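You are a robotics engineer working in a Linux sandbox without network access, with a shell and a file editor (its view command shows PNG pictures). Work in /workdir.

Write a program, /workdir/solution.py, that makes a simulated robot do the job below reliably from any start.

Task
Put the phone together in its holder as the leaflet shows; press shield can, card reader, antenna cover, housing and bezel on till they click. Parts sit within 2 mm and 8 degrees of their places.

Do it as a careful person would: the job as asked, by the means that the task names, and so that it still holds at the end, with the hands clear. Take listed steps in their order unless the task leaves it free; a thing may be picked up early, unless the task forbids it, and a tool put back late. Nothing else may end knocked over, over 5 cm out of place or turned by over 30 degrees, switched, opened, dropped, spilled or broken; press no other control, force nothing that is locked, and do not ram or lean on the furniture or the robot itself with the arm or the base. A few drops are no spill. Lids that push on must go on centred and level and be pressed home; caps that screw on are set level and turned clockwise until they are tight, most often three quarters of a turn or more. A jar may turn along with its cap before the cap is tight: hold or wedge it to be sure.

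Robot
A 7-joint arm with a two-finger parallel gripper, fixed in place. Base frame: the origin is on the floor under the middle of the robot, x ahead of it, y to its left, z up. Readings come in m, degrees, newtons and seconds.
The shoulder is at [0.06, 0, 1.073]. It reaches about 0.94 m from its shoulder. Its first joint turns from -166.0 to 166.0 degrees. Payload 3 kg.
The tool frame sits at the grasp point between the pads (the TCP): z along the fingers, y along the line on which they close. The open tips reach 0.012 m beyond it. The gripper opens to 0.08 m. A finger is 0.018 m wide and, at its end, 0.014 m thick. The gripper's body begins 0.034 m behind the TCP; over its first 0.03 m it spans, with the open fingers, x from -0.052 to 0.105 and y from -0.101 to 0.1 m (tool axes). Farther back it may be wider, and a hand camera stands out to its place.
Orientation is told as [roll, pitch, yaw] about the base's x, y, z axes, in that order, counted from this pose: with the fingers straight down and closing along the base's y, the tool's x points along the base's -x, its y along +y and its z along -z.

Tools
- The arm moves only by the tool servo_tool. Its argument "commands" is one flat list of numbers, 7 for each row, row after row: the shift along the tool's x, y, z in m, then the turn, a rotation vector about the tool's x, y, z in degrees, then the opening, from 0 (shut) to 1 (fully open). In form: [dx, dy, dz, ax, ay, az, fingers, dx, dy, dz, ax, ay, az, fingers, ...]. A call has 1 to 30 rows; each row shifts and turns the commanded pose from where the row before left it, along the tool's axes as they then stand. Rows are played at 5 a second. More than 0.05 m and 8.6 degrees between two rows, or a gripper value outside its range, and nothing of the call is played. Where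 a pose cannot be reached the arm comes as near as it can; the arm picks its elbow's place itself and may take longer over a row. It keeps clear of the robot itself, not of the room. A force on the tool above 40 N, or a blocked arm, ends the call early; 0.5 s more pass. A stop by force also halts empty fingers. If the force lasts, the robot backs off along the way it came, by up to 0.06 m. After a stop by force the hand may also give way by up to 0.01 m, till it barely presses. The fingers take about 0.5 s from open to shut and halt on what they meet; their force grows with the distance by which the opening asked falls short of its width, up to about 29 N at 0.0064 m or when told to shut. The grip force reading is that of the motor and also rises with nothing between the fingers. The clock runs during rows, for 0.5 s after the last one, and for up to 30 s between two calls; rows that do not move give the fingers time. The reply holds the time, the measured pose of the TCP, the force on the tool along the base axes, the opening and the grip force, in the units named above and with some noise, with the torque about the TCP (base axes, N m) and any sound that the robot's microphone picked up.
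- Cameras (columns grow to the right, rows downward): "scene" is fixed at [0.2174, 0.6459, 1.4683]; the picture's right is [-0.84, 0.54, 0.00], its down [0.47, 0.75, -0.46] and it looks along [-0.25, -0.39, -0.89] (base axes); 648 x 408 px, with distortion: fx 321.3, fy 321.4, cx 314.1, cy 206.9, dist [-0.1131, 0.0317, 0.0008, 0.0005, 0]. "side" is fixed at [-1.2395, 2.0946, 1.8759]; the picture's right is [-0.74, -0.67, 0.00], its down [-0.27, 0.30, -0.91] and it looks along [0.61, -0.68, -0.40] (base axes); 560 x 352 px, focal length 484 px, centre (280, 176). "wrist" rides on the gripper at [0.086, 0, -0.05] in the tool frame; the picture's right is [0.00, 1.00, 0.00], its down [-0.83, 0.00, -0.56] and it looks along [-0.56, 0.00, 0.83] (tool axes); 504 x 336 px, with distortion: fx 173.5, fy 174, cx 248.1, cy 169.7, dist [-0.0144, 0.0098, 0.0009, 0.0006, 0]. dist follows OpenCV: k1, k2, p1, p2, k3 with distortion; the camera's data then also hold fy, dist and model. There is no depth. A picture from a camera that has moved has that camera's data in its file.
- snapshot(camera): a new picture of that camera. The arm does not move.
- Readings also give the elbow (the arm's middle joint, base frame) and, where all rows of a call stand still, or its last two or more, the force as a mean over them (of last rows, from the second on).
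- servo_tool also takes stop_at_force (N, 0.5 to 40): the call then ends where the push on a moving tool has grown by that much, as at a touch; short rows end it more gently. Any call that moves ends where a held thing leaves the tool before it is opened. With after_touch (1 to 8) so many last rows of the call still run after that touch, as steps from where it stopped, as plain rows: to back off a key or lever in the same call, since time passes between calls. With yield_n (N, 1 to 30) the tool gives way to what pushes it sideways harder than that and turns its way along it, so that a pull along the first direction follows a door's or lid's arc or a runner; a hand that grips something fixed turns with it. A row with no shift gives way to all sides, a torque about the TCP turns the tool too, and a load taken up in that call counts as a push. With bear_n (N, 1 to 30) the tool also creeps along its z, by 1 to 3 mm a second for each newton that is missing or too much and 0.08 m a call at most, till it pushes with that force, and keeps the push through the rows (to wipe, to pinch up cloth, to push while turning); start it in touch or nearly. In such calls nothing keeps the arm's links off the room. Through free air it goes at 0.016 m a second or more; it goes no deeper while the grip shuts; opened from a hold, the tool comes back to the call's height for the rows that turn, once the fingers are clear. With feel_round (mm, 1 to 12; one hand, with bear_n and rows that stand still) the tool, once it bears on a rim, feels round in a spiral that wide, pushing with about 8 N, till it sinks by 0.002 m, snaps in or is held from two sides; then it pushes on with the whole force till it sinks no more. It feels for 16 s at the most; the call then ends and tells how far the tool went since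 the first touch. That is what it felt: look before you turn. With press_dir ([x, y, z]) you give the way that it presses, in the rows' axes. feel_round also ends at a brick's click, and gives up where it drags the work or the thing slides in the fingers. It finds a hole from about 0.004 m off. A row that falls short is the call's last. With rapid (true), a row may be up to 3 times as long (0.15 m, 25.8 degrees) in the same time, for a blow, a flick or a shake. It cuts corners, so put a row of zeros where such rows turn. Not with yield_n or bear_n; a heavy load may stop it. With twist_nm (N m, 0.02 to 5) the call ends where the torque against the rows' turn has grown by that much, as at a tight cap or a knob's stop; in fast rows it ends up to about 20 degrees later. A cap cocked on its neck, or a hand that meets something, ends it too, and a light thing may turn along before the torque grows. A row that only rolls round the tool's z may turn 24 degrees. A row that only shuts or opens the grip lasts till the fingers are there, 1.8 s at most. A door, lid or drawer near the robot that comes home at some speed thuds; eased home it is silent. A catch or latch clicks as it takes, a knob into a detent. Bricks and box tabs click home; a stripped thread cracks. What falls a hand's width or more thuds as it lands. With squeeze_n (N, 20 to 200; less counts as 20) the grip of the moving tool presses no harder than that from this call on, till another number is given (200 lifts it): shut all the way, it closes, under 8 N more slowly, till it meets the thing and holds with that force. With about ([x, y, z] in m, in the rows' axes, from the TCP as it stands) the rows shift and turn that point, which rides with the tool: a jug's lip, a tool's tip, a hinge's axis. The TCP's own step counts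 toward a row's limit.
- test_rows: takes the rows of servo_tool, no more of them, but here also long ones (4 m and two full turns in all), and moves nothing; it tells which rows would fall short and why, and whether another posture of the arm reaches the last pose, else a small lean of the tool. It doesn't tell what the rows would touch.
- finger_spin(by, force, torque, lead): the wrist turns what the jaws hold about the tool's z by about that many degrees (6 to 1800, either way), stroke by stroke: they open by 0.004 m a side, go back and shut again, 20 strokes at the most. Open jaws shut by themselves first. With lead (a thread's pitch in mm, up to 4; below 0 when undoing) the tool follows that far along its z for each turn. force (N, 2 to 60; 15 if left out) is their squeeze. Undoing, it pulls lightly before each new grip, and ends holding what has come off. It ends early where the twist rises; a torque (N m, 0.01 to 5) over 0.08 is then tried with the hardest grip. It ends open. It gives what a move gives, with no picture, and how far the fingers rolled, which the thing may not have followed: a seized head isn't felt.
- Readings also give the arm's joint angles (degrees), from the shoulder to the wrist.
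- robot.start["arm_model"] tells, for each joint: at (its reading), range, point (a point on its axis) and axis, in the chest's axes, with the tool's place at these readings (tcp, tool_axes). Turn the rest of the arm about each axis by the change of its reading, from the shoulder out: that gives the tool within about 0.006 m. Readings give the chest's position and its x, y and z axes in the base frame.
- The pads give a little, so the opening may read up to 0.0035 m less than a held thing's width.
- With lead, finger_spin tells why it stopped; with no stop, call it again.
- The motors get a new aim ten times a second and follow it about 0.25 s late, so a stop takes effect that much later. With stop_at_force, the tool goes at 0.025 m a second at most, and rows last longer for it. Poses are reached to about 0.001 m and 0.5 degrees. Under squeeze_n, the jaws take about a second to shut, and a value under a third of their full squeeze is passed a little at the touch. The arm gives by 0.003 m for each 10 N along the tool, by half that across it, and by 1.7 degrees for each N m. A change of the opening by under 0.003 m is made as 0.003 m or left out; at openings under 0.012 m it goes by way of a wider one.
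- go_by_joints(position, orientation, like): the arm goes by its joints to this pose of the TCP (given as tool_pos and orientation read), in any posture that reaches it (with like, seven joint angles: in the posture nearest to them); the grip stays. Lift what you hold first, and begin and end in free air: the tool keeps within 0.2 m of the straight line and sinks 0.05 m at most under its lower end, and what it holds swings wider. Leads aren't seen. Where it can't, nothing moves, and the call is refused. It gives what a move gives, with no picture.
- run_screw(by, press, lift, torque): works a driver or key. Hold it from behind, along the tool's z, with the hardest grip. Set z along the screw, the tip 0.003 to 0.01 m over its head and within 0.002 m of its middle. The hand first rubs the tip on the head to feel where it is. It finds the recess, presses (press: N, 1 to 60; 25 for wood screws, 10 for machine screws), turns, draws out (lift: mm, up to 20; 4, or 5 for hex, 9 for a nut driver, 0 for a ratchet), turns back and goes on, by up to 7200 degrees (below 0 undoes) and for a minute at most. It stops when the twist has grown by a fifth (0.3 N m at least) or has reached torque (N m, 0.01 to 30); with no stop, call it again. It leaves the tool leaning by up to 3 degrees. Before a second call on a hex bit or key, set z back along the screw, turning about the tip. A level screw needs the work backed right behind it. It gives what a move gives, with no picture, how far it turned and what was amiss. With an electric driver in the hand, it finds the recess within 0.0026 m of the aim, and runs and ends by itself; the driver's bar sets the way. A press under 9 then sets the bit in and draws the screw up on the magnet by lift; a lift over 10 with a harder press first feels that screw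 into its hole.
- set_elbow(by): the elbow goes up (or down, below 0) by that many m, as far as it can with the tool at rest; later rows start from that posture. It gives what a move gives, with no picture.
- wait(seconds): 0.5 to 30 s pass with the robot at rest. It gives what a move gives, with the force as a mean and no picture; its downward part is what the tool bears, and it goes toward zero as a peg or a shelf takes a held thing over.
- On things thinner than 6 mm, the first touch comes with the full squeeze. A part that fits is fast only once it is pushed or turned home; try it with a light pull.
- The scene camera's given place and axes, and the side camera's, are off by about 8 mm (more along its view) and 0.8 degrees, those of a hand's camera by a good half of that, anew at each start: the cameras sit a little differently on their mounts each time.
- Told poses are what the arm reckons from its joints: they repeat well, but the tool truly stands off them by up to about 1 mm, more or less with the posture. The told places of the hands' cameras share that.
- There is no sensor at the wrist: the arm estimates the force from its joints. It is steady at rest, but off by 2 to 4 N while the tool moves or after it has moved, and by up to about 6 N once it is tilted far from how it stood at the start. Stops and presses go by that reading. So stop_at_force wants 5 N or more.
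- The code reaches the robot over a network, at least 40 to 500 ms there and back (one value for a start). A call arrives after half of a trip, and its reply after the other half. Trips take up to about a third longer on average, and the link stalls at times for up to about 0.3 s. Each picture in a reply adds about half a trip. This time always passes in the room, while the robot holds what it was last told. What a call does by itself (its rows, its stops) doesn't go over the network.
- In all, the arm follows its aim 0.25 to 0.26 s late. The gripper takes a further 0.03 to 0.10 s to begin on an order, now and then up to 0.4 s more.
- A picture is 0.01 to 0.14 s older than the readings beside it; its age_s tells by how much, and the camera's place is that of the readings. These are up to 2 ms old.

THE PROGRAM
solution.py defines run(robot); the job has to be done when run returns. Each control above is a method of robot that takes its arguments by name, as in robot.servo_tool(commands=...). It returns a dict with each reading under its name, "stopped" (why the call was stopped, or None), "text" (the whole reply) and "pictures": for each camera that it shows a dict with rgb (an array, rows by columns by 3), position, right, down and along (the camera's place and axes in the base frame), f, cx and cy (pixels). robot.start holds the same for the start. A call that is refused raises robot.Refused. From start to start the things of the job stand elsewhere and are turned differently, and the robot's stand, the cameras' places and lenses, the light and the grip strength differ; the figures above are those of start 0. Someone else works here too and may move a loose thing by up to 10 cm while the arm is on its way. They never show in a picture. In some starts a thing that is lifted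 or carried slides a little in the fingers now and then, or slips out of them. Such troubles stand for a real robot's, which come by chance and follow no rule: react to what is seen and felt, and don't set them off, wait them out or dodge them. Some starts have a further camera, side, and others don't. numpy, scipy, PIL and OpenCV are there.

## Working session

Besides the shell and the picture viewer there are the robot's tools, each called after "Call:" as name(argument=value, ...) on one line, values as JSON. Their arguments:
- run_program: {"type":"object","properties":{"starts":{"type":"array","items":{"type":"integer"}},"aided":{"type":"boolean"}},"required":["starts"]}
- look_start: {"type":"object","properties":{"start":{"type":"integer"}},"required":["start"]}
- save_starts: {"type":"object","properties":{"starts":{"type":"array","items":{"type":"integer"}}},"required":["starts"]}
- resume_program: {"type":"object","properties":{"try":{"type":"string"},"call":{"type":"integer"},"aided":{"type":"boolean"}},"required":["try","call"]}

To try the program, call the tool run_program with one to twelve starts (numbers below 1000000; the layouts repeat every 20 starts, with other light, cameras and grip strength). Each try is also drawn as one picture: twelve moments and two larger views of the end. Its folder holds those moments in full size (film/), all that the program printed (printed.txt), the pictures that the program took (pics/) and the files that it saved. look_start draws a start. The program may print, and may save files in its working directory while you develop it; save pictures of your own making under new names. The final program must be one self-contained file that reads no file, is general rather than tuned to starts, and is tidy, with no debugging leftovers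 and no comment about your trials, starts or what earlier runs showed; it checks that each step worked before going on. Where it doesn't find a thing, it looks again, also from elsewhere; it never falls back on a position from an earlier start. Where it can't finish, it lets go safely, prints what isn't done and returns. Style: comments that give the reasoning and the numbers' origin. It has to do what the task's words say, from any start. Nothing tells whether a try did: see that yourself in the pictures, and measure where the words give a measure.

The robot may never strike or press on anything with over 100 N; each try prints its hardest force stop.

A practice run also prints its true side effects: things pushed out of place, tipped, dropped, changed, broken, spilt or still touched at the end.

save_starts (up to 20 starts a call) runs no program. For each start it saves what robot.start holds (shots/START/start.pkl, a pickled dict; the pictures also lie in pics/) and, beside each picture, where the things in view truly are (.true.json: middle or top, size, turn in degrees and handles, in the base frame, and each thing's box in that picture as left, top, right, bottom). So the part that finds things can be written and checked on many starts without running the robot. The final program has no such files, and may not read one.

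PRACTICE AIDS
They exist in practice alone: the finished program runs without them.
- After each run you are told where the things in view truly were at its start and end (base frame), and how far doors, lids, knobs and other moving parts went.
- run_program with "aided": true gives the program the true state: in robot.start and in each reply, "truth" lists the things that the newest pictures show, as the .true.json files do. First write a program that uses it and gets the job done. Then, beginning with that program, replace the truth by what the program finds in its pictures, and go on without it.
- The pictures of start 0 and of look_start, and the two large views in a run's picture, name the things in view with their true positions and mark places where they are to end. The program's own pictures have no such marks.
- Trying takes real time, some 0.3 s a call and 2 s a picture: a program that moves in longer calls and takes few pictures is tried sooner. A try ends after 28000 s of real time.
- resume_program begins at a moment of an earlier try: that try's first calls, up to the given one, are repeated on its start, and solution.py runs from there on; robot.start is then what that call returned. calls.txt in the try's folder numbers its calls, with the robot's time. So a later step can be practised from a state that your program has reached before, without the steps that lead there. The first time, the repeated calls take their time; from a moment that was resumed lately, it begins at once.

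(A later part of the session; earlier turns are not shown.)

Call:
run_program(starts=[100,101,102,103,104,105,107,109,111,112], aided=true)

```text
start 100: the program ran to its end; ended at 1504 s after 688 calls; force stops 2, the hardest at 40 N; side effects: none; picture: runs/023_start100/film.png
truly, at the start (base frame, m): main camera middle [0.486, 0.492, 0.751], turned 83.0 degrees; small camera middle [0.343, 0.636, 0.751], turned 165.0 degrees; earpiece middle [0.364, 0.313, 0.75], turned -15.0 degrees; loudspeaker middle [0.414, 0.414, 0.75], turned 158.0 degrees; charging port middle [0.419, 0.547, 0.749], turned 136.0 degrees; haptic motor middle [0.426, 0.482, 0.75], turned -36.0 degrees; main board middle [0.13, 0.536, 0.75], turned 68.0 degrees; pouch battery middle [0.293, 0.619, 0.751], turned -45.0 degrees; shield can middle [0.523, 0.449, 0.749], turned -114.0 degrees; card reader middle [0.297, 0.376, 0.749], turned -121.0 degrees; antenna cover middle [0.199, 0.48, 0.749], turned -57.0 degrees; back housing middle [0.191, 0.636, 0.754], turned -45.0 degrees; camera bezel middle [0.399, 0.356, 0.75], turned 84.0 degrees; phone frame middle [0.322, 0.506, 0.774], turned -45.0 degrees; work tray middle [0.322, 0.506, 0.756], turned -45.0 degrees
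truly, at the end (base frame, m): pouch battery middle [0.316, 0.5, 0.778], turned -45.0 degrees; back housing middle [0.322, 0.506, 0.779], turned -45.0 degrees; camera bezel middle [0.353, 0.55, 0.787], turned -45.0 degrees; phone frame middle [0.322, 0.506, 0.774], turned -45.0 degrees; work tray middle [0.322, 0.506, 0.756], turned -45.0 degrees; phone leaflet middle [0.456, 0.746, 0.873], turned -38.0 degrees
END 1451 s real 1503.6 s sim 689 calls

start 101: the program ran to its end; ended at 830 s after 474 calls; force stops 1, the hardest at 40 N; side effects: none; picture: runs/023_start101/film.png
truly, at the start (base frame, m): main camera middle [0.429, 0.52, 0.751], turned -125.0 degrees; small camera middle [0.361, 0.528, 0.751], turned 106.0 degrees; earpiece middle [0.402, 0.484, 0.75], turned 92.0 degrees; loudspeaker middle [0.203, 0.482, 0.75], turned -54.0 degrees; charging port middle [0.398, 0.593, 0.749], turned 81.0 degrees; haptic motor middle [0.346, 0.564, 0.75], turned 30.0 degrees; main board middle [0.151, 0.525, 0.75], turned 140.0 degrees; pouch battery middle [0.23, 0.694, 0.751], turned -9.0 degrees; shield can middle [0.291, 0.395, 0.749], turned -16.0 degrees; card reader middle [0.302, 0.483, 0.749], turned 48.0 degrees; antenna cover middle [0.129, 0.597, 0.749], turned -45.0 degrees; back housing middle [0.12, 0.707, 0.754], turned -45.0 degrees; camera bezel middle [0.364, 0.435, 0.75], turned -91.0 degrees; phone frame middle [0.251, 0.576, 0.774], turned -45.0 degrees
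truly, at the end (base frame, m): pouch battery middle [0.245, 0.57, 0.778], turned -45.0 degrees; back housing middle [0.251, 0.577, 0.779], turned -45.0 degrees; camera bezel middle [0.282, 0.62, 0.787], turned -45.0 degrees; phone frame middle [0.251, 0.577, 0.774], turned -45.0 degrees; work tray middle [0.251, 0.576, 0.756], turned -45.0 degrees; phone leaflet middle [0.539, 0.719, 0.873], turned -34.0 degrees
END 619 s real 830.4 s sim 475 calls

start 102: the program ran to its end; ended at 1028 s after 538 calls; force stops 0; side effects: none; picture: runs/023_start102/film.png
truly, at the start (base frame, m): main camera middle [0.64, 0.084, 0.751], turned 59.0 degrees; small camera middle [0.646, 0.223, 0.751], turned 108.0 degrees; earpiece middle [0.427, 0.033, 0.75], turned -98.0 degrees; loudspeaker middle [0.435, 0.075, 0.75], turned -139.0 degrees; charging port middle [0.596, 0.113, 0.749], turned 25.0 degrees; haptic motor middle [0.418, 0.122, 0.75], turned -177.0 degrees; main board middle [0.61, 0.357, 0.75], turned -20.0 degrees; pouch battery middle [0.592, 0.263, 0.751], turned 8.0 degrees; shield can middle [0.638, 0.18, 0.749], turned -179.0 degrees; card reader middle [0.553, 0.091, 0.749], turned -172.0 degrees; antenna cover middle [0.519, 0.292, 0.749], turned -153.0 degrees; back housing middle [0.501, 0.363, 0.754], turned 94.0 degrees; camera bezel middle [0.653, 0.036, 0.75], turned -169.0 degrees
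truly, at the end (base frame, m): back housing middle [0.535, 0.18, 0.779], turned -90.0 degrees; camera bezel middle [0.588, 0.189, 0.787], turned -90.0 degrees; phone frame middle [0.535, 0.18, 0.774], turned -90.0 degrees; work tray middle [0.535, 0.18, 0.756], turned -90.0 degrees; phone leaflet middle [0.811, 0.12, 0.873], turned -91.0 degrees
END 823 s real 1027.7 s sim 539 calls

start 103: the program ran to its end; ended at 1055 s after 511 calls; force stops 1, the hardest at 40 N; side effects: none; picture: runs/023_start103/film.png
truly, at the start (base frame, m): main camera middle [0.646, -0.065, 0.751], turned 127.0 degrees; small camera middle [0.571, -0.016, 0.751], turned -141.0 degrees; earpiece middle [0.654, 0.083, 0.75], turned -90.0 degrees; loudspeaker middle [0.432, 0.019, 0.75], turned -58.0 degrees; charging port middle [0.542, -0.113, 0.749], turned 88.0 degrees; haptic motor middle [0.64, 0.197, 0.75], turned 14.0 degrees; main board middle [0.509, 0.157, 0.75], turned -54.0 degrees; pouch battery middle [0.595, 0.181, 0.751], turned -90.0 degrees; shield can middle [0.519, 0.013, 0.749], turned 70.0 degrees; card reader middle [0.434, -0.111, 0.749], turned 43.0 degrees; antenna cover middle [0.463, 0.181, 0.749], turned -90.0 degrees; back housing middle [0.535, 0.265, 0.754], turned -90.0 degrees; camera bezel middle [0.447, -0.036, 0.75], turned 77.0 degrees; phone frame middle [0.535, 0.08, 0.774], turned -90.0 degrees; work tray middle [0.535, 0.08, 0.756], turned -90.0 degrees; phone leaflet middle [0.818, -0.046, 0.873], turned -80.0 degrees
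truly, at the end (base frame, m): back housing middle [0.535, 0.08, 0.779], turned -90.0 degrees; camera bezel middle [0.588, 0.089, 0.787], turned -90.0 degrees; phone frame middle [0.535, 0.08, 0.774], turned -90.0 degrees; work tray middle [0.535, 0.08, 0.756], turned -90.0 degrees; phone leaflet middle [0.818, -0.046, 0.873], turned -80.0 degrees
END 761 s real 1055.1 s sim 512 calls

start 104: the program ran to its end; ended at 902 s after 509 calls; force stops 2, the hardest at 40 N; side effects: none; picture: runs/023_start104/film.png
truly, at the start (base frame, m): main camera middle [0.421, 0.401, 0.751], turned -43.0 degrees; loudspeaker middle [0.561, 0.567, 0.75], turned -141.0 degrees; main board middle [0.316, 0.521, 0.75], turned 34.0 degrees; pouch battery middle [0.427, 0.591, 0.751], turned 134.0 degrees; shield can middle [0.499, 0.433, 0.749], turned -72.0 degrees; card reader middle [0.532, 0.332, 0.749], turned -60.0 degrees; antenna cover middle [0.26, 0.555, 0.749], turned -150.0 degrees; back housing middle [0.332, 0.636, 0.754], turned -45.0 degrees; camera bezel middle [0.589, 0.535, 0.75], turned -103.0 degrees; phone frame middle [0.463, 0.506, 0.774], turned -45.0 degrees
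truly, at the end (base frame, m): back housing middle [0.463, 0.506, 0.779], turned -45.0 degrees; camera bezel middle [0.494, 0.55, 0.787], turned -45.0 degrees; phone frame middle [0.463, 0.506, 0.774], turned -45.0 degrees; work tray middle [0.463, 0.506, 0.756], turned -45.0 degrees; phone leaflet middle [0.692, 0.722, 0.873], turned -47.0 degrees
END 711 s real 902.2 s sim 510 calls

start 105: the program ran to its end; ended at 884 s after 459 calls; force stops 0; side effects: none; picture: runs/023_start105/film.png
truly, at the start (base frame, m): main camera middle [0.453, 0.527, 0.751], turned -128.0 degrees; earpiece middle [0.556, 0.567, 0.75], turned 27.0 degrees; loudspeaker middle [0.501, 0.536, 0.75], turned 90.0 degrees; charging port middle [0.388, 0.48, 0.749], turned -151.0 degrees; haptic motor middle [0.425, 0.487, 0.75], turned 27.0 degrees; main board middle [0.288, 0.664, 0.75], turned -144.0 degrees; pouch battery middle [0.328, 0.725, 0.751], turned -45.0 degrees; shield can middle [0.359, 0.511, 0.749], turned -121.0 degrees; card reader middle [0.442, 0.666, 0.749], turned 132.0 degrees; antenna cover middle [0.158, 0.654, 0.749], turned -156.0 degrees; back housing middle [0.226, 0.742, 0.754], turned -45.0 degrees; camera bezel middle [0.435, 0.441, 0.75], turned 59.0 degrees
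truly, at the end (base frame, m): main camera middle [0.383, 0.66, 0.778], turned -135.0 degrees; small camera middle [0.394, 0.649, 0.778], turned 135.0 degrees; earpiece middle [0.405, 0.638, 0.777], turned -45.0 degrees; loudspeaker middle [0.313, 0.588, 0.777], turned 135.0 degrees; charging port middle [0.326, 0.575, 0.776], turned -45.0 degrees; haptic motor middle [0.335, 0.566, 0.777], turned 135.0 degrees; main board middle [0.379, 0.634, 0.777], turned -45.0 degrees; pouch battery middle [0.351, 0.606, 0.778], turned -45.0 degrees; shield can middle [0.372, 0.641, 0.78], turned -45.0 degrees; card reader middle [0.39, 0.624, 0.78], turned 134.0 degrees; antenna cover middle [0.323, 0.578, 0.782], turned 134.0 degrees; back housing middle [0.297, 0.671, 0.754], turned -45.0 degrees; camera bezel middle [0.435, 0.441, 0.75], turned 59.0 degrees; phone frame middle [0.357, 0.612, 0.774], turned -45.0 degrees; work tray middle [0.357, 0.612, 0.756], turned -45.0 degrees; phone leaflet middle [0.465, 0.876, 0.873], turned -50.0 degrees
END 766 s real 884.0 s sim 460 calls

start 107: the program ran to its end; ended at 1468 s after 696 calls; force stops 2, the hardest at 40 N; side effects: none; picture: runs/023_start107/film.png
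truly, at the start (base frame, m): main camera middle [0.481, 0.464, 0.751], turned -8.0 degrees; earpiece middle [0.281, 0.594, 0.75], turned 47.0 degrees; loudspeaker middle [0.594, 0.587, 0.75], turned -125.0 degrees; charging port middle [0.632, 0.566, 0.749], turned -13.0 degrees; main board middle [0.346, 0.672, 0.75], turned -45.0 degrees; pouch battery middle [0.388, 0.713, 0.751], turned 149.0 degrees; shield can middle [0.458, 0.54, 0.749], turned -114.0 degrees; card reader middle [0.559, 0.547, 0.749], turned -23.0 degrees; antenna cover middle [0.322, 0.558, 0.749], turned 151.0 degrees; back housing middle [0.297, 0.742, 0.754], turned -45.0 degrees; camera bezel middle [0.568, 0.466, 0.75], turned 57.0 degrees
truly, at the end (base frame, m): pouch battery middle [0.422, 0.606, 0.778], turned -45.0 degrees; back housing middle [0.428, 0.612, 0.779], turned -45.0 degrees; camera bezel middle [0.459, 0.656, 0.787], turned -45.0 degrees; phone frame middle [0.428, 0.612, 0.774], turned -45.0 degrees; work tray middle [0.428, 0.612, 0.756], turned -45.0 degrees; phone leaflet middle [0.664, 0.782, 0.873], turned -33.0 degrees
END 1260 s real 1467.4 s sim 697 calls

start 109: the program ran to its end; ended at 572 s after 233 calls; force stops 0; side effects: none; picture: runs/023_start109/film.png
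truly, at the start (base frame, m): main camera middle [0.395, 0.665, 0.751], turned 86.0 degrees; small camera middle [0.46, 0.569, 0.751], turned 61.0 degrees; loudspeaker middle [0.388, 0.433, 0.75], turned -135.0 degrees; charging port middle [0.447, 0.505, 0.749], turned -34.0 degrees; haptic motor middle [0.354, 0.597, 0.75], turned 74.0 degrees; main board middle [0.199, 0.544, 0.75], turned -72.0 degrees; pouch battery middle [0.234, 0.779, 0.751], turned -119.0 degrees; shield can middle [0.41, 0.624, 0.749], turned -168.0 degrees; card reader middle [0.289, 0.729, 0.749], turned 153.0 degrees; antenna cover middle [0.151, 0.593, 0.749], turned -12.0 degrees; back housing middle [0.127, 0.706, 0.754], turned -47.0 degrees; camera bezel middle [0.33, 0.403, 0.75], turned 12.0 degrees
truly, at the end (base frame, m): main camera middle [0.312, 0.661, 0.778], turned -135.0 degrees; loudspeaker middle [0.388, 0.434, 0.75], turned -135.0 degrees; charging port middle [0.447, 0.505, 0.749], turned -34.0 degrees; haptic motor middle [0.354, 0.597, 0.75], turned 74.0 degrees; main board middle [0.199, 0.544, 0.75], turned -72.0 degrees; pouch battery middle [0.234, 0.779, 0.751], turned -119.0 degrees; shield can middle [0.41, 0.624, 0.749], turned -167.0 degrees; card reader middle [0.289, 0.729, 0.749], turned 154.0 degrees; antenna cover middle [0.151, 0.593, 0.749], turned -12.0 degrees; back housing middle [0.127, 0.706, 0.754], turned -47.0 degrees; camera bezel middle [0.33, 0.403, 0.75], turned 12.0 degrees; phone leaflet middle [0.502, 0.759, 0.873], turned -48.0 degrees; phone frame middle [0.286, 0.612, 0.774], turned -45.0 degrees; work tray middle [0.286, 0.612, 0.756], turned -45.0 degrees
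END 750 s real 572.2 s sim 234 calls

start 111: the program ran to its end; ended at 914 s after 493 calls; force stops 1, the hardest at 40 N; side effects: none; picture: runs/023_start111/film.png
truly, at the start (base frame, m): main camera middle [0.59, 0.455, 0.751], turned -111.0 degrees; small camera middle [0.672, 0.521, 0.751], turned -62.0 degrees; earpiece middle [0.527, 0.426, 0.75], turned -103.0 degrees; loudspeaker middle [0.569, 0.407, 0.75], turned -139.0 degrees; charging port middle [0.556, 0.466, 0.749], turned 128.0 degrees; haptic motor middle [0.677, 0.485, 0.75], turned 47.0 degrees; main board middle [0.303, 0.592, 0.75], turned 98.0 degrees; pouch battery middle [0.472, 0.643, 0.751], turned 132.0 degrees; shield can middle [0.522, 0.354, 0.749], turned 13.0 degrees; card reader middle [0.614, 0.578, 0.749], turned 89.0 degrees; antenna cover middle [0.427, 0.581, 0.749], turned 103.0 degrees; back housing middle [0.368, 0.672, 0.754], turned -45.0 degrees; camera bezel middle [0.65, 0.418, 0.75], turned -114.0 degrees; phone frame middle [0.499, 0.541, 0.774], turned -45.0 degrees; work tray middle [0.499, 0.541, 0.756], turned -45.0 degrees
truly, at the end (base frame, m): pouch battery middle [0.492, 0.535, 0.778], turned -45.0 degrees; back housing middle [0.499, 0.542, 0.779], turned -45.0 degrees; camera bezel middle [0.529, 0.585, 0.787], turned -45.0 degrees; phone frame middle [0.499, 0.542, 0.774], turned -45.0 degrees; work tray middle [0.499, 0.541, 0.756], turned -45.0 degrees; phone leaflet middle [0.774, 0.674, 0.873], turned -37.0 degrees
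END 725 s real 914.3 s sim 494 calls

start 112: the program ran to its end; ended at 2606 s after 1145 calls; force stops 1, the hardest at 40 N; side effects: none; picture: runs/023_start112/film.png
truly, at the start (base frame, m): main camera middle [0.352, 0.363, 0.751], turned -135.0 degrees; small camera middle [0.345, 0.491, 0.751], turned -105.0 degrees; earpiece middle [0.257, 0.335, 0.75], turned -104.0 degrees; loudspeaker middle [0.211, 0.4, 0.75], turned 0.0 degrees; charging port middle [0.383, 0.496, 0.749], turned -127.0 degrees; haptic motor middle [0.376, 0.344, 0.75], turned 43.0 degrees; main board middle [0.046, 0.555, 0.75], turned 87.0 degrees; pouch battery middle [0.202, 0.607, 0.751], turned 34.0 degrees; shield can middle [0.31, 0.4, 0.749], turned 134.0 degrees; card reader middle [0.276, 0.642, 0.749], turned 26.0 degrees; antenna cover middle [0.175, 0.531, 0.749], turned 0.0 degrees; back housing middle [0.12, 0.636, 0.754], turned -45.0 degrees; camera bezel middle [0.354, 0.571, 0.75], turned 90.0 degrees; phone frame middle [0.251, 0.506, 0.774], turned -45.0 degrees; work tray middle [0.251, 0.506, 0.756], turned -45.0 degrees; phone leaflet middle [0.443, 0.758, 0.873], turned -34.0 degrees
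truly, at the end (base frame, m): main camera middle [0.277, 0.554, 0.778], turned -136.0 degrees; small camera middle [0.287, 0.543, 0.778], turned 44.0 degrees; earpiece middle [0.348, 0.481, 0.75], turned 135.0 degrees; loudspeaker middle [0.206, 0.482, 0.777], turned -45.0 degrees; charging port middle [0.219, 0.469, 0.776], turned -45.0 degrees; haptic motor middle [0.229, 0.459, 0.777], turned 135.0 degrees; main board middle [0.273, 0.528, 0.777], turned -45.0 degrees; pouch battery middle [0.244, 0.5, 0.778], turned -45.0 degrees; shield can middle [0.266, 0.535, 0.78], turned -46.0 degrees; card reader middle [0.283, 0.518, 0.78], turned -47.0 degrees; antenna cover middle [0.216, 0.472, 0.782], turned 135.0 degrees; back housing middle [0.12, 0.637, 0.754], turned -45.0 degrees; camera bezel middle [0.354, 0.571, 0.75], turned 90.0 degrees; phone frame middle [0.251, 0.506, 0.774], turned -45.0 degrees; work tray middle [0.251, 0.506, 0.756], turned -45.0 degrees; phone leaflet middle [0.443, 0.758, 0.873], turned -34.0 degrees
END 2086 s real 2605.7 s sim 1146 calls
```

```bash
cd /workdir; python summ.py 23 | cut -c1-170
```

```text
== runs/023_start100
   haptic mo  509 240 p40 seat [-1.5 1.5] 89.2 like 0.50 m1.4 [ 0.6 0.1 -0.2] -0 t0
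   haptic mo  513 242 p41 seat [-1.1 2.1] 90.5 like 0.52 m2.2 [ 0.6 0.1 -0.2] -0 t0
     556 270 p55 survey missing ['loudspeaker'] low [] ('back housing', '[ 0.3 3.2 -0.2] -0 t0')
   haptic mo  556 270 p55 try loudspeaker up [20 18] like 1.06 at [-13. -49. 28.] true at [-13. -48. 27.] t0
   haptic mo  590 272 p56 inspect loudspeaker up [20 18] like 1.15 at [-14. -48. 28.] true at [-13. -48. 27.] t0
   haptic mo  599 275 p56 feel -1.2 5.3
   loudspeak loudspeaker: the fingers caught something beside it
   loudspeak  616 285 p56 trouble w 26.5 [-14. -47.7 39.3]
     657 314 p70 survey missing ['loudspeaker'] low []
   loudspeak  657 314 p70 try loudspeaker up [20 18] like 1.12 at [-14. -49. 28.] true at [-13. -50. 27.] t0
   loudspeak  691 316 p71 inspect loudspeaker up [20 18] like 1.05 at [-14. -49. 28.] true at [-13. -50. 27.] t0
   loudspeak  700 319 p71 feel -1.2 5.3
     709 324 p71 pick LOUDSPEAKER like 1.05 t180 s0 l0 g4 None [0.3 0.9 0. ] 0 t0 floor 2.8 [-0.8 -0.2]
   loudspeak  723 332 p71 aside 2.6
   loudspeak  766 355 p73 seat [2.5 0. ] 0.3 like 1.09 m2.2 [ 0.6 0.1 -0.2] -0 t0
   antenna c  STOP ['stopped in row 1: the force on the tool passed its limit at 40 N 
   antenna c antenna cover: stopped in row 1: the force on the tool passed its limit at 40 N (the readings are from after the stop); the commanded pose is now the measure
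   antenna c  799 371 p75 trouble w 4.1 [ -69.6 -104.1 15.9]
   antenna c  STOP ['stopped in row 4: the force on the tool passed its limit at 40 N 
   pouch bat  STOP ['stopped in row 4: the held thing left the tool; the commanded pos
   pouch bat pouch battery: stopped in row 4: the held thing left the tool; the commanded pose is now the measured one
   pouch bat 1114 527 p99 trouble w 27.3 [-6. -4.9 64.8]
   pouch bat 1124 530 p99 aside -3.3
   pouch bat 1137 537 p101 inspect pouch battery over [52 48] like 0.20 at [108. 17. 0.] true at [-54. 17. -0.] t38
    1189 565 p115 survey missing ['pouch battery'] low [] ('back housing', '[ 0.2 3. -0.2] -0 t0')
   pouch bat 1189 565 p115 try pouch battery up [48 52] like 0.66 at [ -7. -71. 24.] true at [-54. 17. -0.] t38
   pouch bat 1244 570 p117 inspect pouch battery up [48 52] like 0.36 at [ -1. -66. 24.] true at [-54. 17. -0.] t38
   pouch bat 1244 570 p117 try pouch battery up [48 52] like 0.55 at [-50. 17. 18.] true at [-54. 17. -0.] t38
    1295 576 p118 pick POUCH BATTERY like 0.99 t0 s-12 l0 g4 None [-1.9 1.8 -0.2] 3 t38 floor 0.0 [0.4 0.1]
   camera be 1498 685 p128 press 16.5 31.1 True
== runs/023_start101
    leaf 0.62 (([4.6, 2.9]), (0.3))
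   haptic mo  477 255 p41 seat [-1.9 -0.5] 90.0 like 0.74 m1.6 [ 0.5 0.9 -0.2] -0 t0
   antenna c  STOP ['stopped in row 4: the force on the tool passed its limit at 40 N 
   camera be  825 471 p62 press 16.5 30.3 True
== runs/023_start102
     391 192 p35 pick LOUDSPEAKER like 1.09 t180 s0 l0 g4 0 [ 0.3 -0.2 -0.2] 0 t0 floor 0.2 [ 0.2 -0.1]
   loudspeak  406 201 p35 put [0. 0.] high 2.3 [-0.3 1.1]
   loudspeak  411 204 p35 put [-1.2 0. ] high 2.6 [1.7 0. ]
   loudspeak  415 207 p35 put [ 0. -1.2] high 2.0 [-0.1 1. ]
   loudspeak  420 209 p35 put [ 0. -1.2] high 1.0 [0.1 0.7]
   loudspeak  426 214 p36 seat [-1.5 1.2] 89.8 like 0.46 m1.6 [ 0.1 0.1 -0.2] 0 t0
   haptic mo  487 248 p41 seat [ 2.6 -0.2] 0.0 like 0.96 m2.4 [ 1.1 -0.9 -0.2] 0 t0
   card read card reader: the fingers are empty
   card read  732 380 p52 trouble w 0.0 [88.2 18. 12.7]
== runs/023_start103
   loudspeak  451 203 p35 put [0. 0.] high 7.2 [-0.3 0.3]
   antenna c  STOP ['stopped in row 4: the force on the tool passed its limit at 40 N 
== runs/023_start104
   antenna c  STOP ['stopped in row 4: the force on the tool passed its limit at 40 N 
   shield ca  640 352 p50 seat [-0.4 1.3] -0.6 like 2.19 m2.9 [-0.4 1.3 1.1] -1 t0
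   camera be  STOP ['stopped in row 4: the force on the tool passed its limit at 40 N 
   camera be  898 507 p63 press 19.5 6.0 True
== runs/023_start105
   loudspeak  383 191 p35 seat [-2.2 -0.6] 0.0 like 0.45 m1.5 [ 0.5 0. -0.2] -0 t0
   back hous  STOP ['stopped in row 5: the held thing left the tool; the commanded pos
   back hous back housing: stopped in row 5: the held thing left the tool; the commanded pose is now the measured one
   back hous  776 408 p58 trouble w 35.4 [-14.9 -0.5 65.6]
   back hous  785 411 p58 aside -2.7
   back hous  796 418 p60 inspect back housing up [ 60 130] like 0.00 at [-148. -5. 0.] true at [-84. -0. -0.] t0
   back hous back housing: the fingers have no room beside it
   back hous  860 448 p75 trouble w 4.1 [-85. -27.8 63.7]
   back hous back housing: the fingers have no room beside it
   back hous  864 450 p76 trouble w 4.1 [-84.8 -27.2 62.9]
   back hous back housing: the fingers have no room beside it
   back hous  868 452 p77 trouble w 4.1 [-83.7 -26.3 63. ]
   back hous back housing: the fingers have no room beside it
   back hous  871 454 p78 trouble w 4.1 [-84.6 -26.1 62.8]
   back hous back housing: the fingers have no room beside it
   back hous  875 456 p79 trouble w 4.1 [-84.4 -26.5 63.2]
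   back hous back housing: the fingers have no room beside it
   back hous  880 458 p80 trouble w 4.1 [-83.7 -26.3 63. ]
   back hous Stopped: the back housing would not go in. Not fitted: back housing, camera bezel
== runs/023_start107
     393 182 p34 pick LOUDSPEAKER like 1.03 t0 s0 l12 g4 None [0.2 0.7 0. ] -1 t0 floor 0.1 [-0.6 -0.1]
   loudspeak  461 218 p36 seat [-1.6 -2. ] 89.5 like 0.73 m2.1 [ 0. -0.2 0. ] -0 t0
   loudspeak  465 220 p37 seat [-1.6 1.3] 90.3 like 0.70 m1.9 [ 0. -0.2 0. ] -0 t0
   loudspeak  470 222 p38 inspect loudspeaker up [20 18] like 1.65 at [-15. -48. 28.] true at [-14. -49. 27.] t0
   loudspeak  479 225 p38 feel -1.1 5.4
   loudspeak loudspeaker: the fingers caught something beside it
   loudspeak  497 235 p38 trouble w 26.2 [-14.6 -48.5 39.6]
     539 264 p52 survey missing ['loudspeaker'] low []
   loudspeak  539 264 p52 try loudspeaker up [20 18] like 1.02 at [-15. -49. 28.] true at [-14. -49. 27.] t0
   loudspeak  573 266 p53 inspect loudspeaker up [20 18] like 1.17 at [-14. -49. 28.] true at [-14. -49. 27.] t0
   loudspeak  583 269 p53 feel -1.2 5.3
   loudspeak loudspeaker: the fingers caught something beside it
   loudspeak  601 279 p53 trouble w 26.2 [-13.9 -47.6 39.8]
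     646 309 p67 survey missing [] low [('camera bezel', 0.68), ('loudspeaker', 0.51)] ('loudspeaker', '[ -31.3 -225.5 27. ] -84 t0')
   loudspeak  689 314 p69 inspect loudspeaker over [20. 5.5] like 0.57 at [ 203. -113. 0.] true at [-14. -49. 27.] t0
   loudspeak  703 318 p69 feel -9.9 8.1
     718 324 p69 pick LOUDSPEAKER like 0.57 t90 s-0.25 l36 g4 -10 [-217.2 63.9 27. ] -0 t0 floor 0.1 [-0.3 0.2]
   loudspeak loudspeaker: the fingers are empty
   loudspeak  724 328 p69 trouble w 0.0 [ 203.4 -111.1 15.4]
     770 358 p83 survey missing ['loudspeaker'] low []
   loudspeak  770 358 p83 try loudspeaker over [20. 5.5] like 1.31 at [-19. 155. -7.] true at [-14. -49. 27.] t0
   loudspeak  805 362 p85 inspect loudspeaker over [20. 5.5] like 0.06 at [-28. 169. -7.] true at [-14. -49. 27.] t0
   loudspeak  805 362 p85 try loudspeaker over [20. 5.5] like 1.23 at [ -4. 158. -7.] true at [-14. -49. 27.] t0
   loudspeak  812 366 p87 inspect loudspeaker up [20 18] like 0.00 at [ 6. 171. -7.] true at [-14. -49. 27.] t0
   loudspeak  812 366 p87 try loudspeaker up [20 18] like 1.07 at [-14. -48. 28.] true at [-14. -49. 27.] t0
   loudspeak  818 368 p88 inspect loudspeaker up [20 18] like 1.11 at [-14. -49. 28.] true at [-14. -49. 27.] t0
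   loudspeak  828 371 p88 feel -1.0 5.5
     837 376 p88 pick LOUDSPEAKER like 1.11 t0 s3 l0 g4 None [-0.1 -0.3 0. ] -0 t0 floor 2.6 [-0.4 -0.2]
   loudspeak  851 384 p88 aside 2.5
     872 393 p89 pick LOUDSPEAKER like 0.98 t0 s0 l0 g4 0 [-0.1 -0.3 0. ] -0 t0 floor 0.2 [-0.4 -0. ]
   haptic mo  975 443 p92 put [0. 0.] high 1.6 [-0.5 0.4]
   haptic mo  979 445 p92 put [0. 0.] high 1.6 [-0.6 0.2]
   haptic mo  999 458 p95 seat [-2.1 0.1] 0.6 like 0.43 m1.3 [0.7 0.5 0. ] -0 t0
   antenna c  STOP ['stopped in row 3: the force on the tool passed its limit at 40 N 
   back hous 1371 645 p115 seat [0. 0.5] 0.1 like 0.71 m2.4 [0.3 0.8 1.3] -0 t0
   camera be  STOP ['stopped in row 4: the force on the tool passed its limit at 40 N 
   camera be 1463 694 p117 press 19.5 4.6 True
== runs/023_start109
     103 54 p24 survey missing ['earpiece'] low []
     359 174 p44 survey missing ['earpiece'] low []
   main came  359 174 p44 try earpiece over [16 6] like 0.91 at [-181. 15. 14.] true at [ -8. 122. -6.] t47
   main came  402 179 p46 inspect earpiece over [16 6] like 0.62 at [-191. 17. 14.] true at [ -8. 122. -6.] t47
   main came  416 183 p46 feel -9.5 0.5
   main came  416 183 p46 try earpiece over [10 16] like 0.89 at [58. 39. 7.] true at [ -8. 122. -6.] t47
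   main came  426 188 p48 inspect earpiece over [16 6] like 0.91 at [59. 37. 7.] true at [ -8. 122. -6.] t47
   main came  440 192 p48 feel -10.4 1.1
   main came  440 192 p48 try earpiece over [10 16] like 0.82 at [194. -57. 7.] true at [ -8. 122. -6.] t47
   main came  448 197 p50 inspect earpiece over [10 16] like 1.48 at [197. -55. 7.] true at [ -8. 122. -6.] t47
   main came  460 201 p50 feel -7.4 0.1
   main came  460 201 p50 try earpiece over [10 16] like 0.77 at [261. 171. -7.] true at [ -8. 122. -6.] t47
   main came  470 206 p52 inspect earpiece over [16 6] like 0.64 at [249. 158. -7.] true at [ -8. 122. -6.] t47
   main came earpiece: the fingers have no room beside it
   main came  470 206 p52 trouble w 0.0 [257.7 76.6 63.3]
   main came  486 210 p54 inspect earpiece over [10 16] like 0.86 at [249. 162. -7.] true at [ -8. 122. -6.] t47
   main came earpiece: the fingers have no room beside it
   main came  486 210 p54 trouble w 0.0 [280.4 75.1 62.4]
   main came  502 214 p56 inspect earpiece over [10 16] like 0.88 at [249. 157. -7.] true at [ -8. 122. -6.] t47
   main came earpiece: the fingers have no room beside it
   main came  502 214 p56 trouble w 0.0 [233.6 77.1 63. ]
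   main came  519 218 p58 inspect earpiece over [10 16] like 0.88 at [248. 158. -7.] true at [ -8. 122. -6.] t47
   main came earpiece: the fingers have no room beside it
   main came  519 218 p58 trouble w 0.0 [277.1 75.8 63.1]
   main came  534 222 p60 inspect earpiece over [10 16] like 0.86 at [249. 157. -7.] true at [ -8. 122. -6.] t47
   main came earpiece: the fingers have no room beside it
   main came  534 222 p60 trouble w 0.0 [276.8 73.7 63.1]
   main came  549 227 p62 inspect earpiece over [10 16] like 0.86 at [248. 158. -7.] true at [ -8. 122. -6.] t47
   main came earpiece: the fingers have no room beside it
   main came  549 227 p62 trouble w 0.0 [277.3 76.2 62.8]
   main came  564 232 p64 inspect earpiece over [10 16] like 0.92 at [249. 157. -7.] true at [ -8. 122. -6.] t47
   main came earpiece: the fingers have no room beside it
   main came  564 232 p64 trouble w 0.0 [277.1 73.6 64. ]
   main came Stopped: the earpiece would not go in. Not fitted: earpiece, charging port, loudspeaker, haptic motor, antenna cover, main board, shield can, card reader, po
== runs/023_start111
    leaf 0.64 (([2.7, 2.7]), (1.9))
     99 54 p24 survey missing [] low [('camera bezel', 0.71)]
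   loudspeak  381 196 p35 seat [2.5 0. ] -0.2 like 1.14 m2.0 [ 1.9 0. -0.6] -0 t0
   haptic mo  440 228 p39 seat [-1. 1.2] 90.5 like 0.58 m1.3 [ 1.9 0. -0.6] -0 t0
   haptic mo  444 230 p40 seat [-2.4 -0.1] -0.2 like 0.59 m2.0 [ 1.9 0. -0.6] -0 t0
   camera be  STOP ['stopped in row 4: the force on the tool passed its limit at 40 N 
   camera be  910 491 p62 press 19.5 2.9 True
== runs/023_start112
   small cam  182 69 p25 put [0. 0.] high 1.8 [-0.1 -0.2]
   charging   332 143 p31 put [0. 0.] high 2.4 [0.3 0. ]
   charging   337 146 p31 put [-1.2 0. ] high 2.4 [1.4 0. ]
   charging   344 149 p31 put [ 0. -1.2] high 1.4 [-0.5 1.1]
   charging   349 151 p31 put [ 0. -1.2] high 0.3 [-0.5 0.4]
     378 166 p33 pick LOUDSPEAKER like 1.03 t90 s-4.5 l0 g4 None [ 55.3 -41.3 -0.2] 2 t0 floor 0.0 [-0.4 -0.2]
   loudspeak loudspeaker: the fingers are empty
   loudspeak  385 170 p33 trouble w 0.0 [ 48.7 -106.2 13. ]
   haptic mo  564 254 p53 seat [-1.6 2.1] 90.8 like 0.65 m2.5 [-0.5 0.6 -0.2] 0 t0
   haptic mo  568 256 p54 seat [-1.7 1.9] 89.7 like 0.64 m2.1 [-0.5 0.6 -0.2] 0 t0
     611 284 p68 survey missing ['loudspeaker'] low []
   haptic mo  611 284 p68 try loudspeaker up [20 18] like 0.86 at [-14. -48. 28.] true at [-15. -48. 27.] t0
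   haptic mo  645 286 p69 inspect loudspeaker up [20 18] like 1.17 at [-14. -48. 28.] true at [-15. -48. 27.] t0
   haptic mo  655 289 p69 feel -1.2 5.3
   loudspeak loudspeaker: the fingers caught something beside it
   loudspeak  674 299 p69 trouble w 26.2 [-14.1 -47.6 39.3]
     719 328 p83 survey missing [] low [('loudspeaker', 0.69)] ('loudspeaker', '[222.8 -56. 26.8] 0 t0')
   loudspeak  758 332 p85 inspect loudspeaker over [20. 5.5] like 0.59 at [ 198. -113. 0.] true at [-14. -49. 27.] t0
   loudspeak  772 336 p85 feel -9.2 8.8
     786 342 p85 pick LOUDSPEAKER like 0.59 t90 s-0.25 l36 g4 -10 [212.3 -64.1 26.8] 0 t0 floor -0.1 [-0.6 -0.6]
   loudspeak loudspeaker: the fingers are empty
   loudspeak  793 346 p85 trouble w 0.0 [ 198.7 -114.7 15.6]
     844 376 p99 survey missing ['loudspeaker'] low []
   loudspeak  844 376 p99 try loudspeaker up [20 18] like 0.86 at [-14. -47. 28.] true at [-14. -49. 27.] t0
   loudspeak  878 378 p100 inspect loudspeaker up [20 18] like 1.29 at [-14. -48. 28.] true at [-14. -49. 27.] t0
   loudspeak  888 381 p100 feel -1.2 5.3
   loudspeak loudspeaker: the fingers caught something beside it
   loudspeak  906 391 p100 trouble w 26.2 [-13.8 -47.5 40. ]
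     951 420 p114 survey missing ['loudspeaker'] low []
   loudspeak  951 420 p114 try loudspeaker up [20 18] like 0.90 at [-14. -49. 28.] true at [-14. -49. 27.] t0
   loudspeak  991 424 p116 inspect loudspeaker up [20 18] like 1.60 at [-15. -49. 28.] true at [-14. -49. 27.] t0
   loudspeak 1000 427 p116 feel 2.0 8.5
   loudspeak 1029 440 p116 aside 2.4
   loudspeak 1062 458 p117 put [0. 0.] high 7.7 [0.1 0.7]
   loudspeak 1115 485 p119 seat [-1.5 1. ] 90.5 like 0.61 m1.7 [ 0.2 -0.1 -0.2] 0 t0
   loudspeak 1133 493 p121 seat [-0.8 0.3] 0.3 like 1.71 m2.3 [-1.8 -0.1 -0.2] 0 t21
   antenna c  STOP ['stopped in row 4: the force on the tool passed its limit at 40 N 
   pouch bat 1436 639 p135 seat [-1.2 0.8] -0.3 like -0.18 m1.4 [ 53.2 -9.8 -27.2] -10 t90
   pouch bat 1440 641 p136 seat [ 0.7 -1.2] 1.0 like 0.00 m0.9 [ 53.2 -9.8 -27.2] -10 t90
    1484 669 p150 survey missing ['earpiece'] low []
   pouch bat 1484 669 p150 try earpiece over [16 6] like 2.69 at [69. 43. 0.] true at [69. 43. -0.] t90
   pouch bat 1523 673 p152 inspect earpiece over [16 6] like 3.12 at [69. 43. 0.] true at [69. 43. -0.] t90
   pouch bat 1533 676 p152 feel -0.2 9.8
   earpiece  1578 696 p154 inspect earpiece over [16 6] like 3.11 at [85. 43. 0.] true at [84. 43. -0.] t90
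   earpiece  1587 699 p154 feel -0.1 9.9
   earpiece  1635 723 p154 turned w 15.4
   earpiece  1646 727 p154 aside -1.5
   earpiece  1658 734 p156 inspect earpiece over [10 16] like 3.12 at [200. 42. 0.] true at [200. 42. -0.] t180
   earpiece  1667 737 p156 feel -0.2 5.8
   earpiece  1713 761 p156 turned w 9.1
   earpiece  1728 766 p156 aside -9.6
   earpiece  1766 784 p157 put [0. 0.] high 5.7 [-0.7 0.8]
   earpiece  1813 806 p158 put [0. 0.] high 5.1 [-0.5 0.8]
   earpiece  1856 828 p159 put [0. 0.] high 5.8 [0.4 0.4]
   earpiece  1903 850 p160 put [0. 0.] high 5.3 [0.2 0.6]
   earpiece  1950 872 p161 put [0. 0.] high 5.6 [-0.3 0.8]
   earpiece  1998 894 p162 put [0. 0.] high 5.9 [0.1 0.6]
   earpiece  2046 916 p163 put [0. 0.] high 5.8 [0.1 0.6]
   earpiece   STOP ['stopped in row 3: the held thing left the tool; the commanded pos
   earpiece  earpiece: stopped in row 3: the held thing left the tool; the commanded pose is now the measured one
   earpiece  2048 917 p163 trouble w 0.0 [16. 52.5 64.9]
    2091 945 p177 survey missing ['earpiece'] low []
   earpiece  2091 945 p177 try earpiece up [16 10] like 2.36 at [16. 53. 28.] true at [15. 53. 27.] t0
   earpiece  2124 947 p178 inspect earpiece up [16 10] like 2.34 at [15. 52. 28.] true at [15. 53. 27.] t0
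   earpiece  2133 950 p178 feel 0.8 7.8
    2151 956 p178 pick EARPIECE like 2.34 t60 s-5 l12 g4 None [ 0.2 -0.1 -2. ] -0 t0 floor -3.2 [0.1 0.2]
   earpiece  earpiece: the fingers are empty
   earpiece  2157 960 p178 trouble w 0.0 [23.5 63.4 43. ]
    2205 990 p192 survey missing ['earpiece'] low []
   earpiece  2205 990 p192 try earpiece up [16 10] like 2.64 at [16. 53. 28.] true at [15. 53. 27.] t0
   earpiece  2237 992 p193 inspect earpiece up [16 10] like 2.50 at [15. 53. 28.] true at [15. 53. 27.] t0
   earpiece  2248 995 p193 feel -1.0 6.0
    2267 1001 p193 pick EARPIECE like 2.50 t60 s-5 l12 g4 None [ 0.1 -0. -0.2] 0 t0 floor -2.0 [-0.1 0.7]
   earpiece  earpiece: the fingers are empty
   earpiece  2273 1005 p193 trouble w 1.0 [24.8 63.5 41.4]
    2322 1035 p207 survey missing ['earpiece'] low []
   earpiece  2322 1035 p207 try earpiece up [16 10] like 0.84 at [ 9. -48. 35.] true at [15. 50. 28.] t15
   earpiece  2366 1040 p209 inspect earpiece over [10 16] like 0.58 at [ 17. -56. 28.] true at [15. 50. 28.] t15
    2386 1045 p209 pick EARPIECE like 0.58 t0 s-5 l12 g4 None [105.5 -5.1 -0.2] 51 t15 floor -1.1 [-0.2 -0.4]
   earpiece  earpiece: the fingers are empty
   earpiece  2392 1049 p209 trouble w 0.0 [ 17.4 -65.9 40.8]
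    2437 1079 p223 survey missing ['earpiece'] low []
   earpiece  2437 1079 p223 try earpiece up [16 10] like 0.98 at [16. 52. 28.] true at [16. 50. 28.] t13
   earpiece  2470 1081 p224 inspect earpiece up [16 10] like 1.81 at [16. 50. 28.] true at [16. 50. 28.] t13
   earpiece  2541 1115 p225 put [0. 0.] high 5.7 [1. 0.6]
   earpiece  2588 1137 p226 put [0. 0.] high 5.4 [0.2 0.8]
   earpiece  Stopped: the earpiece would not go in. Not fitted: earpiece, back housing, camera bezel
```

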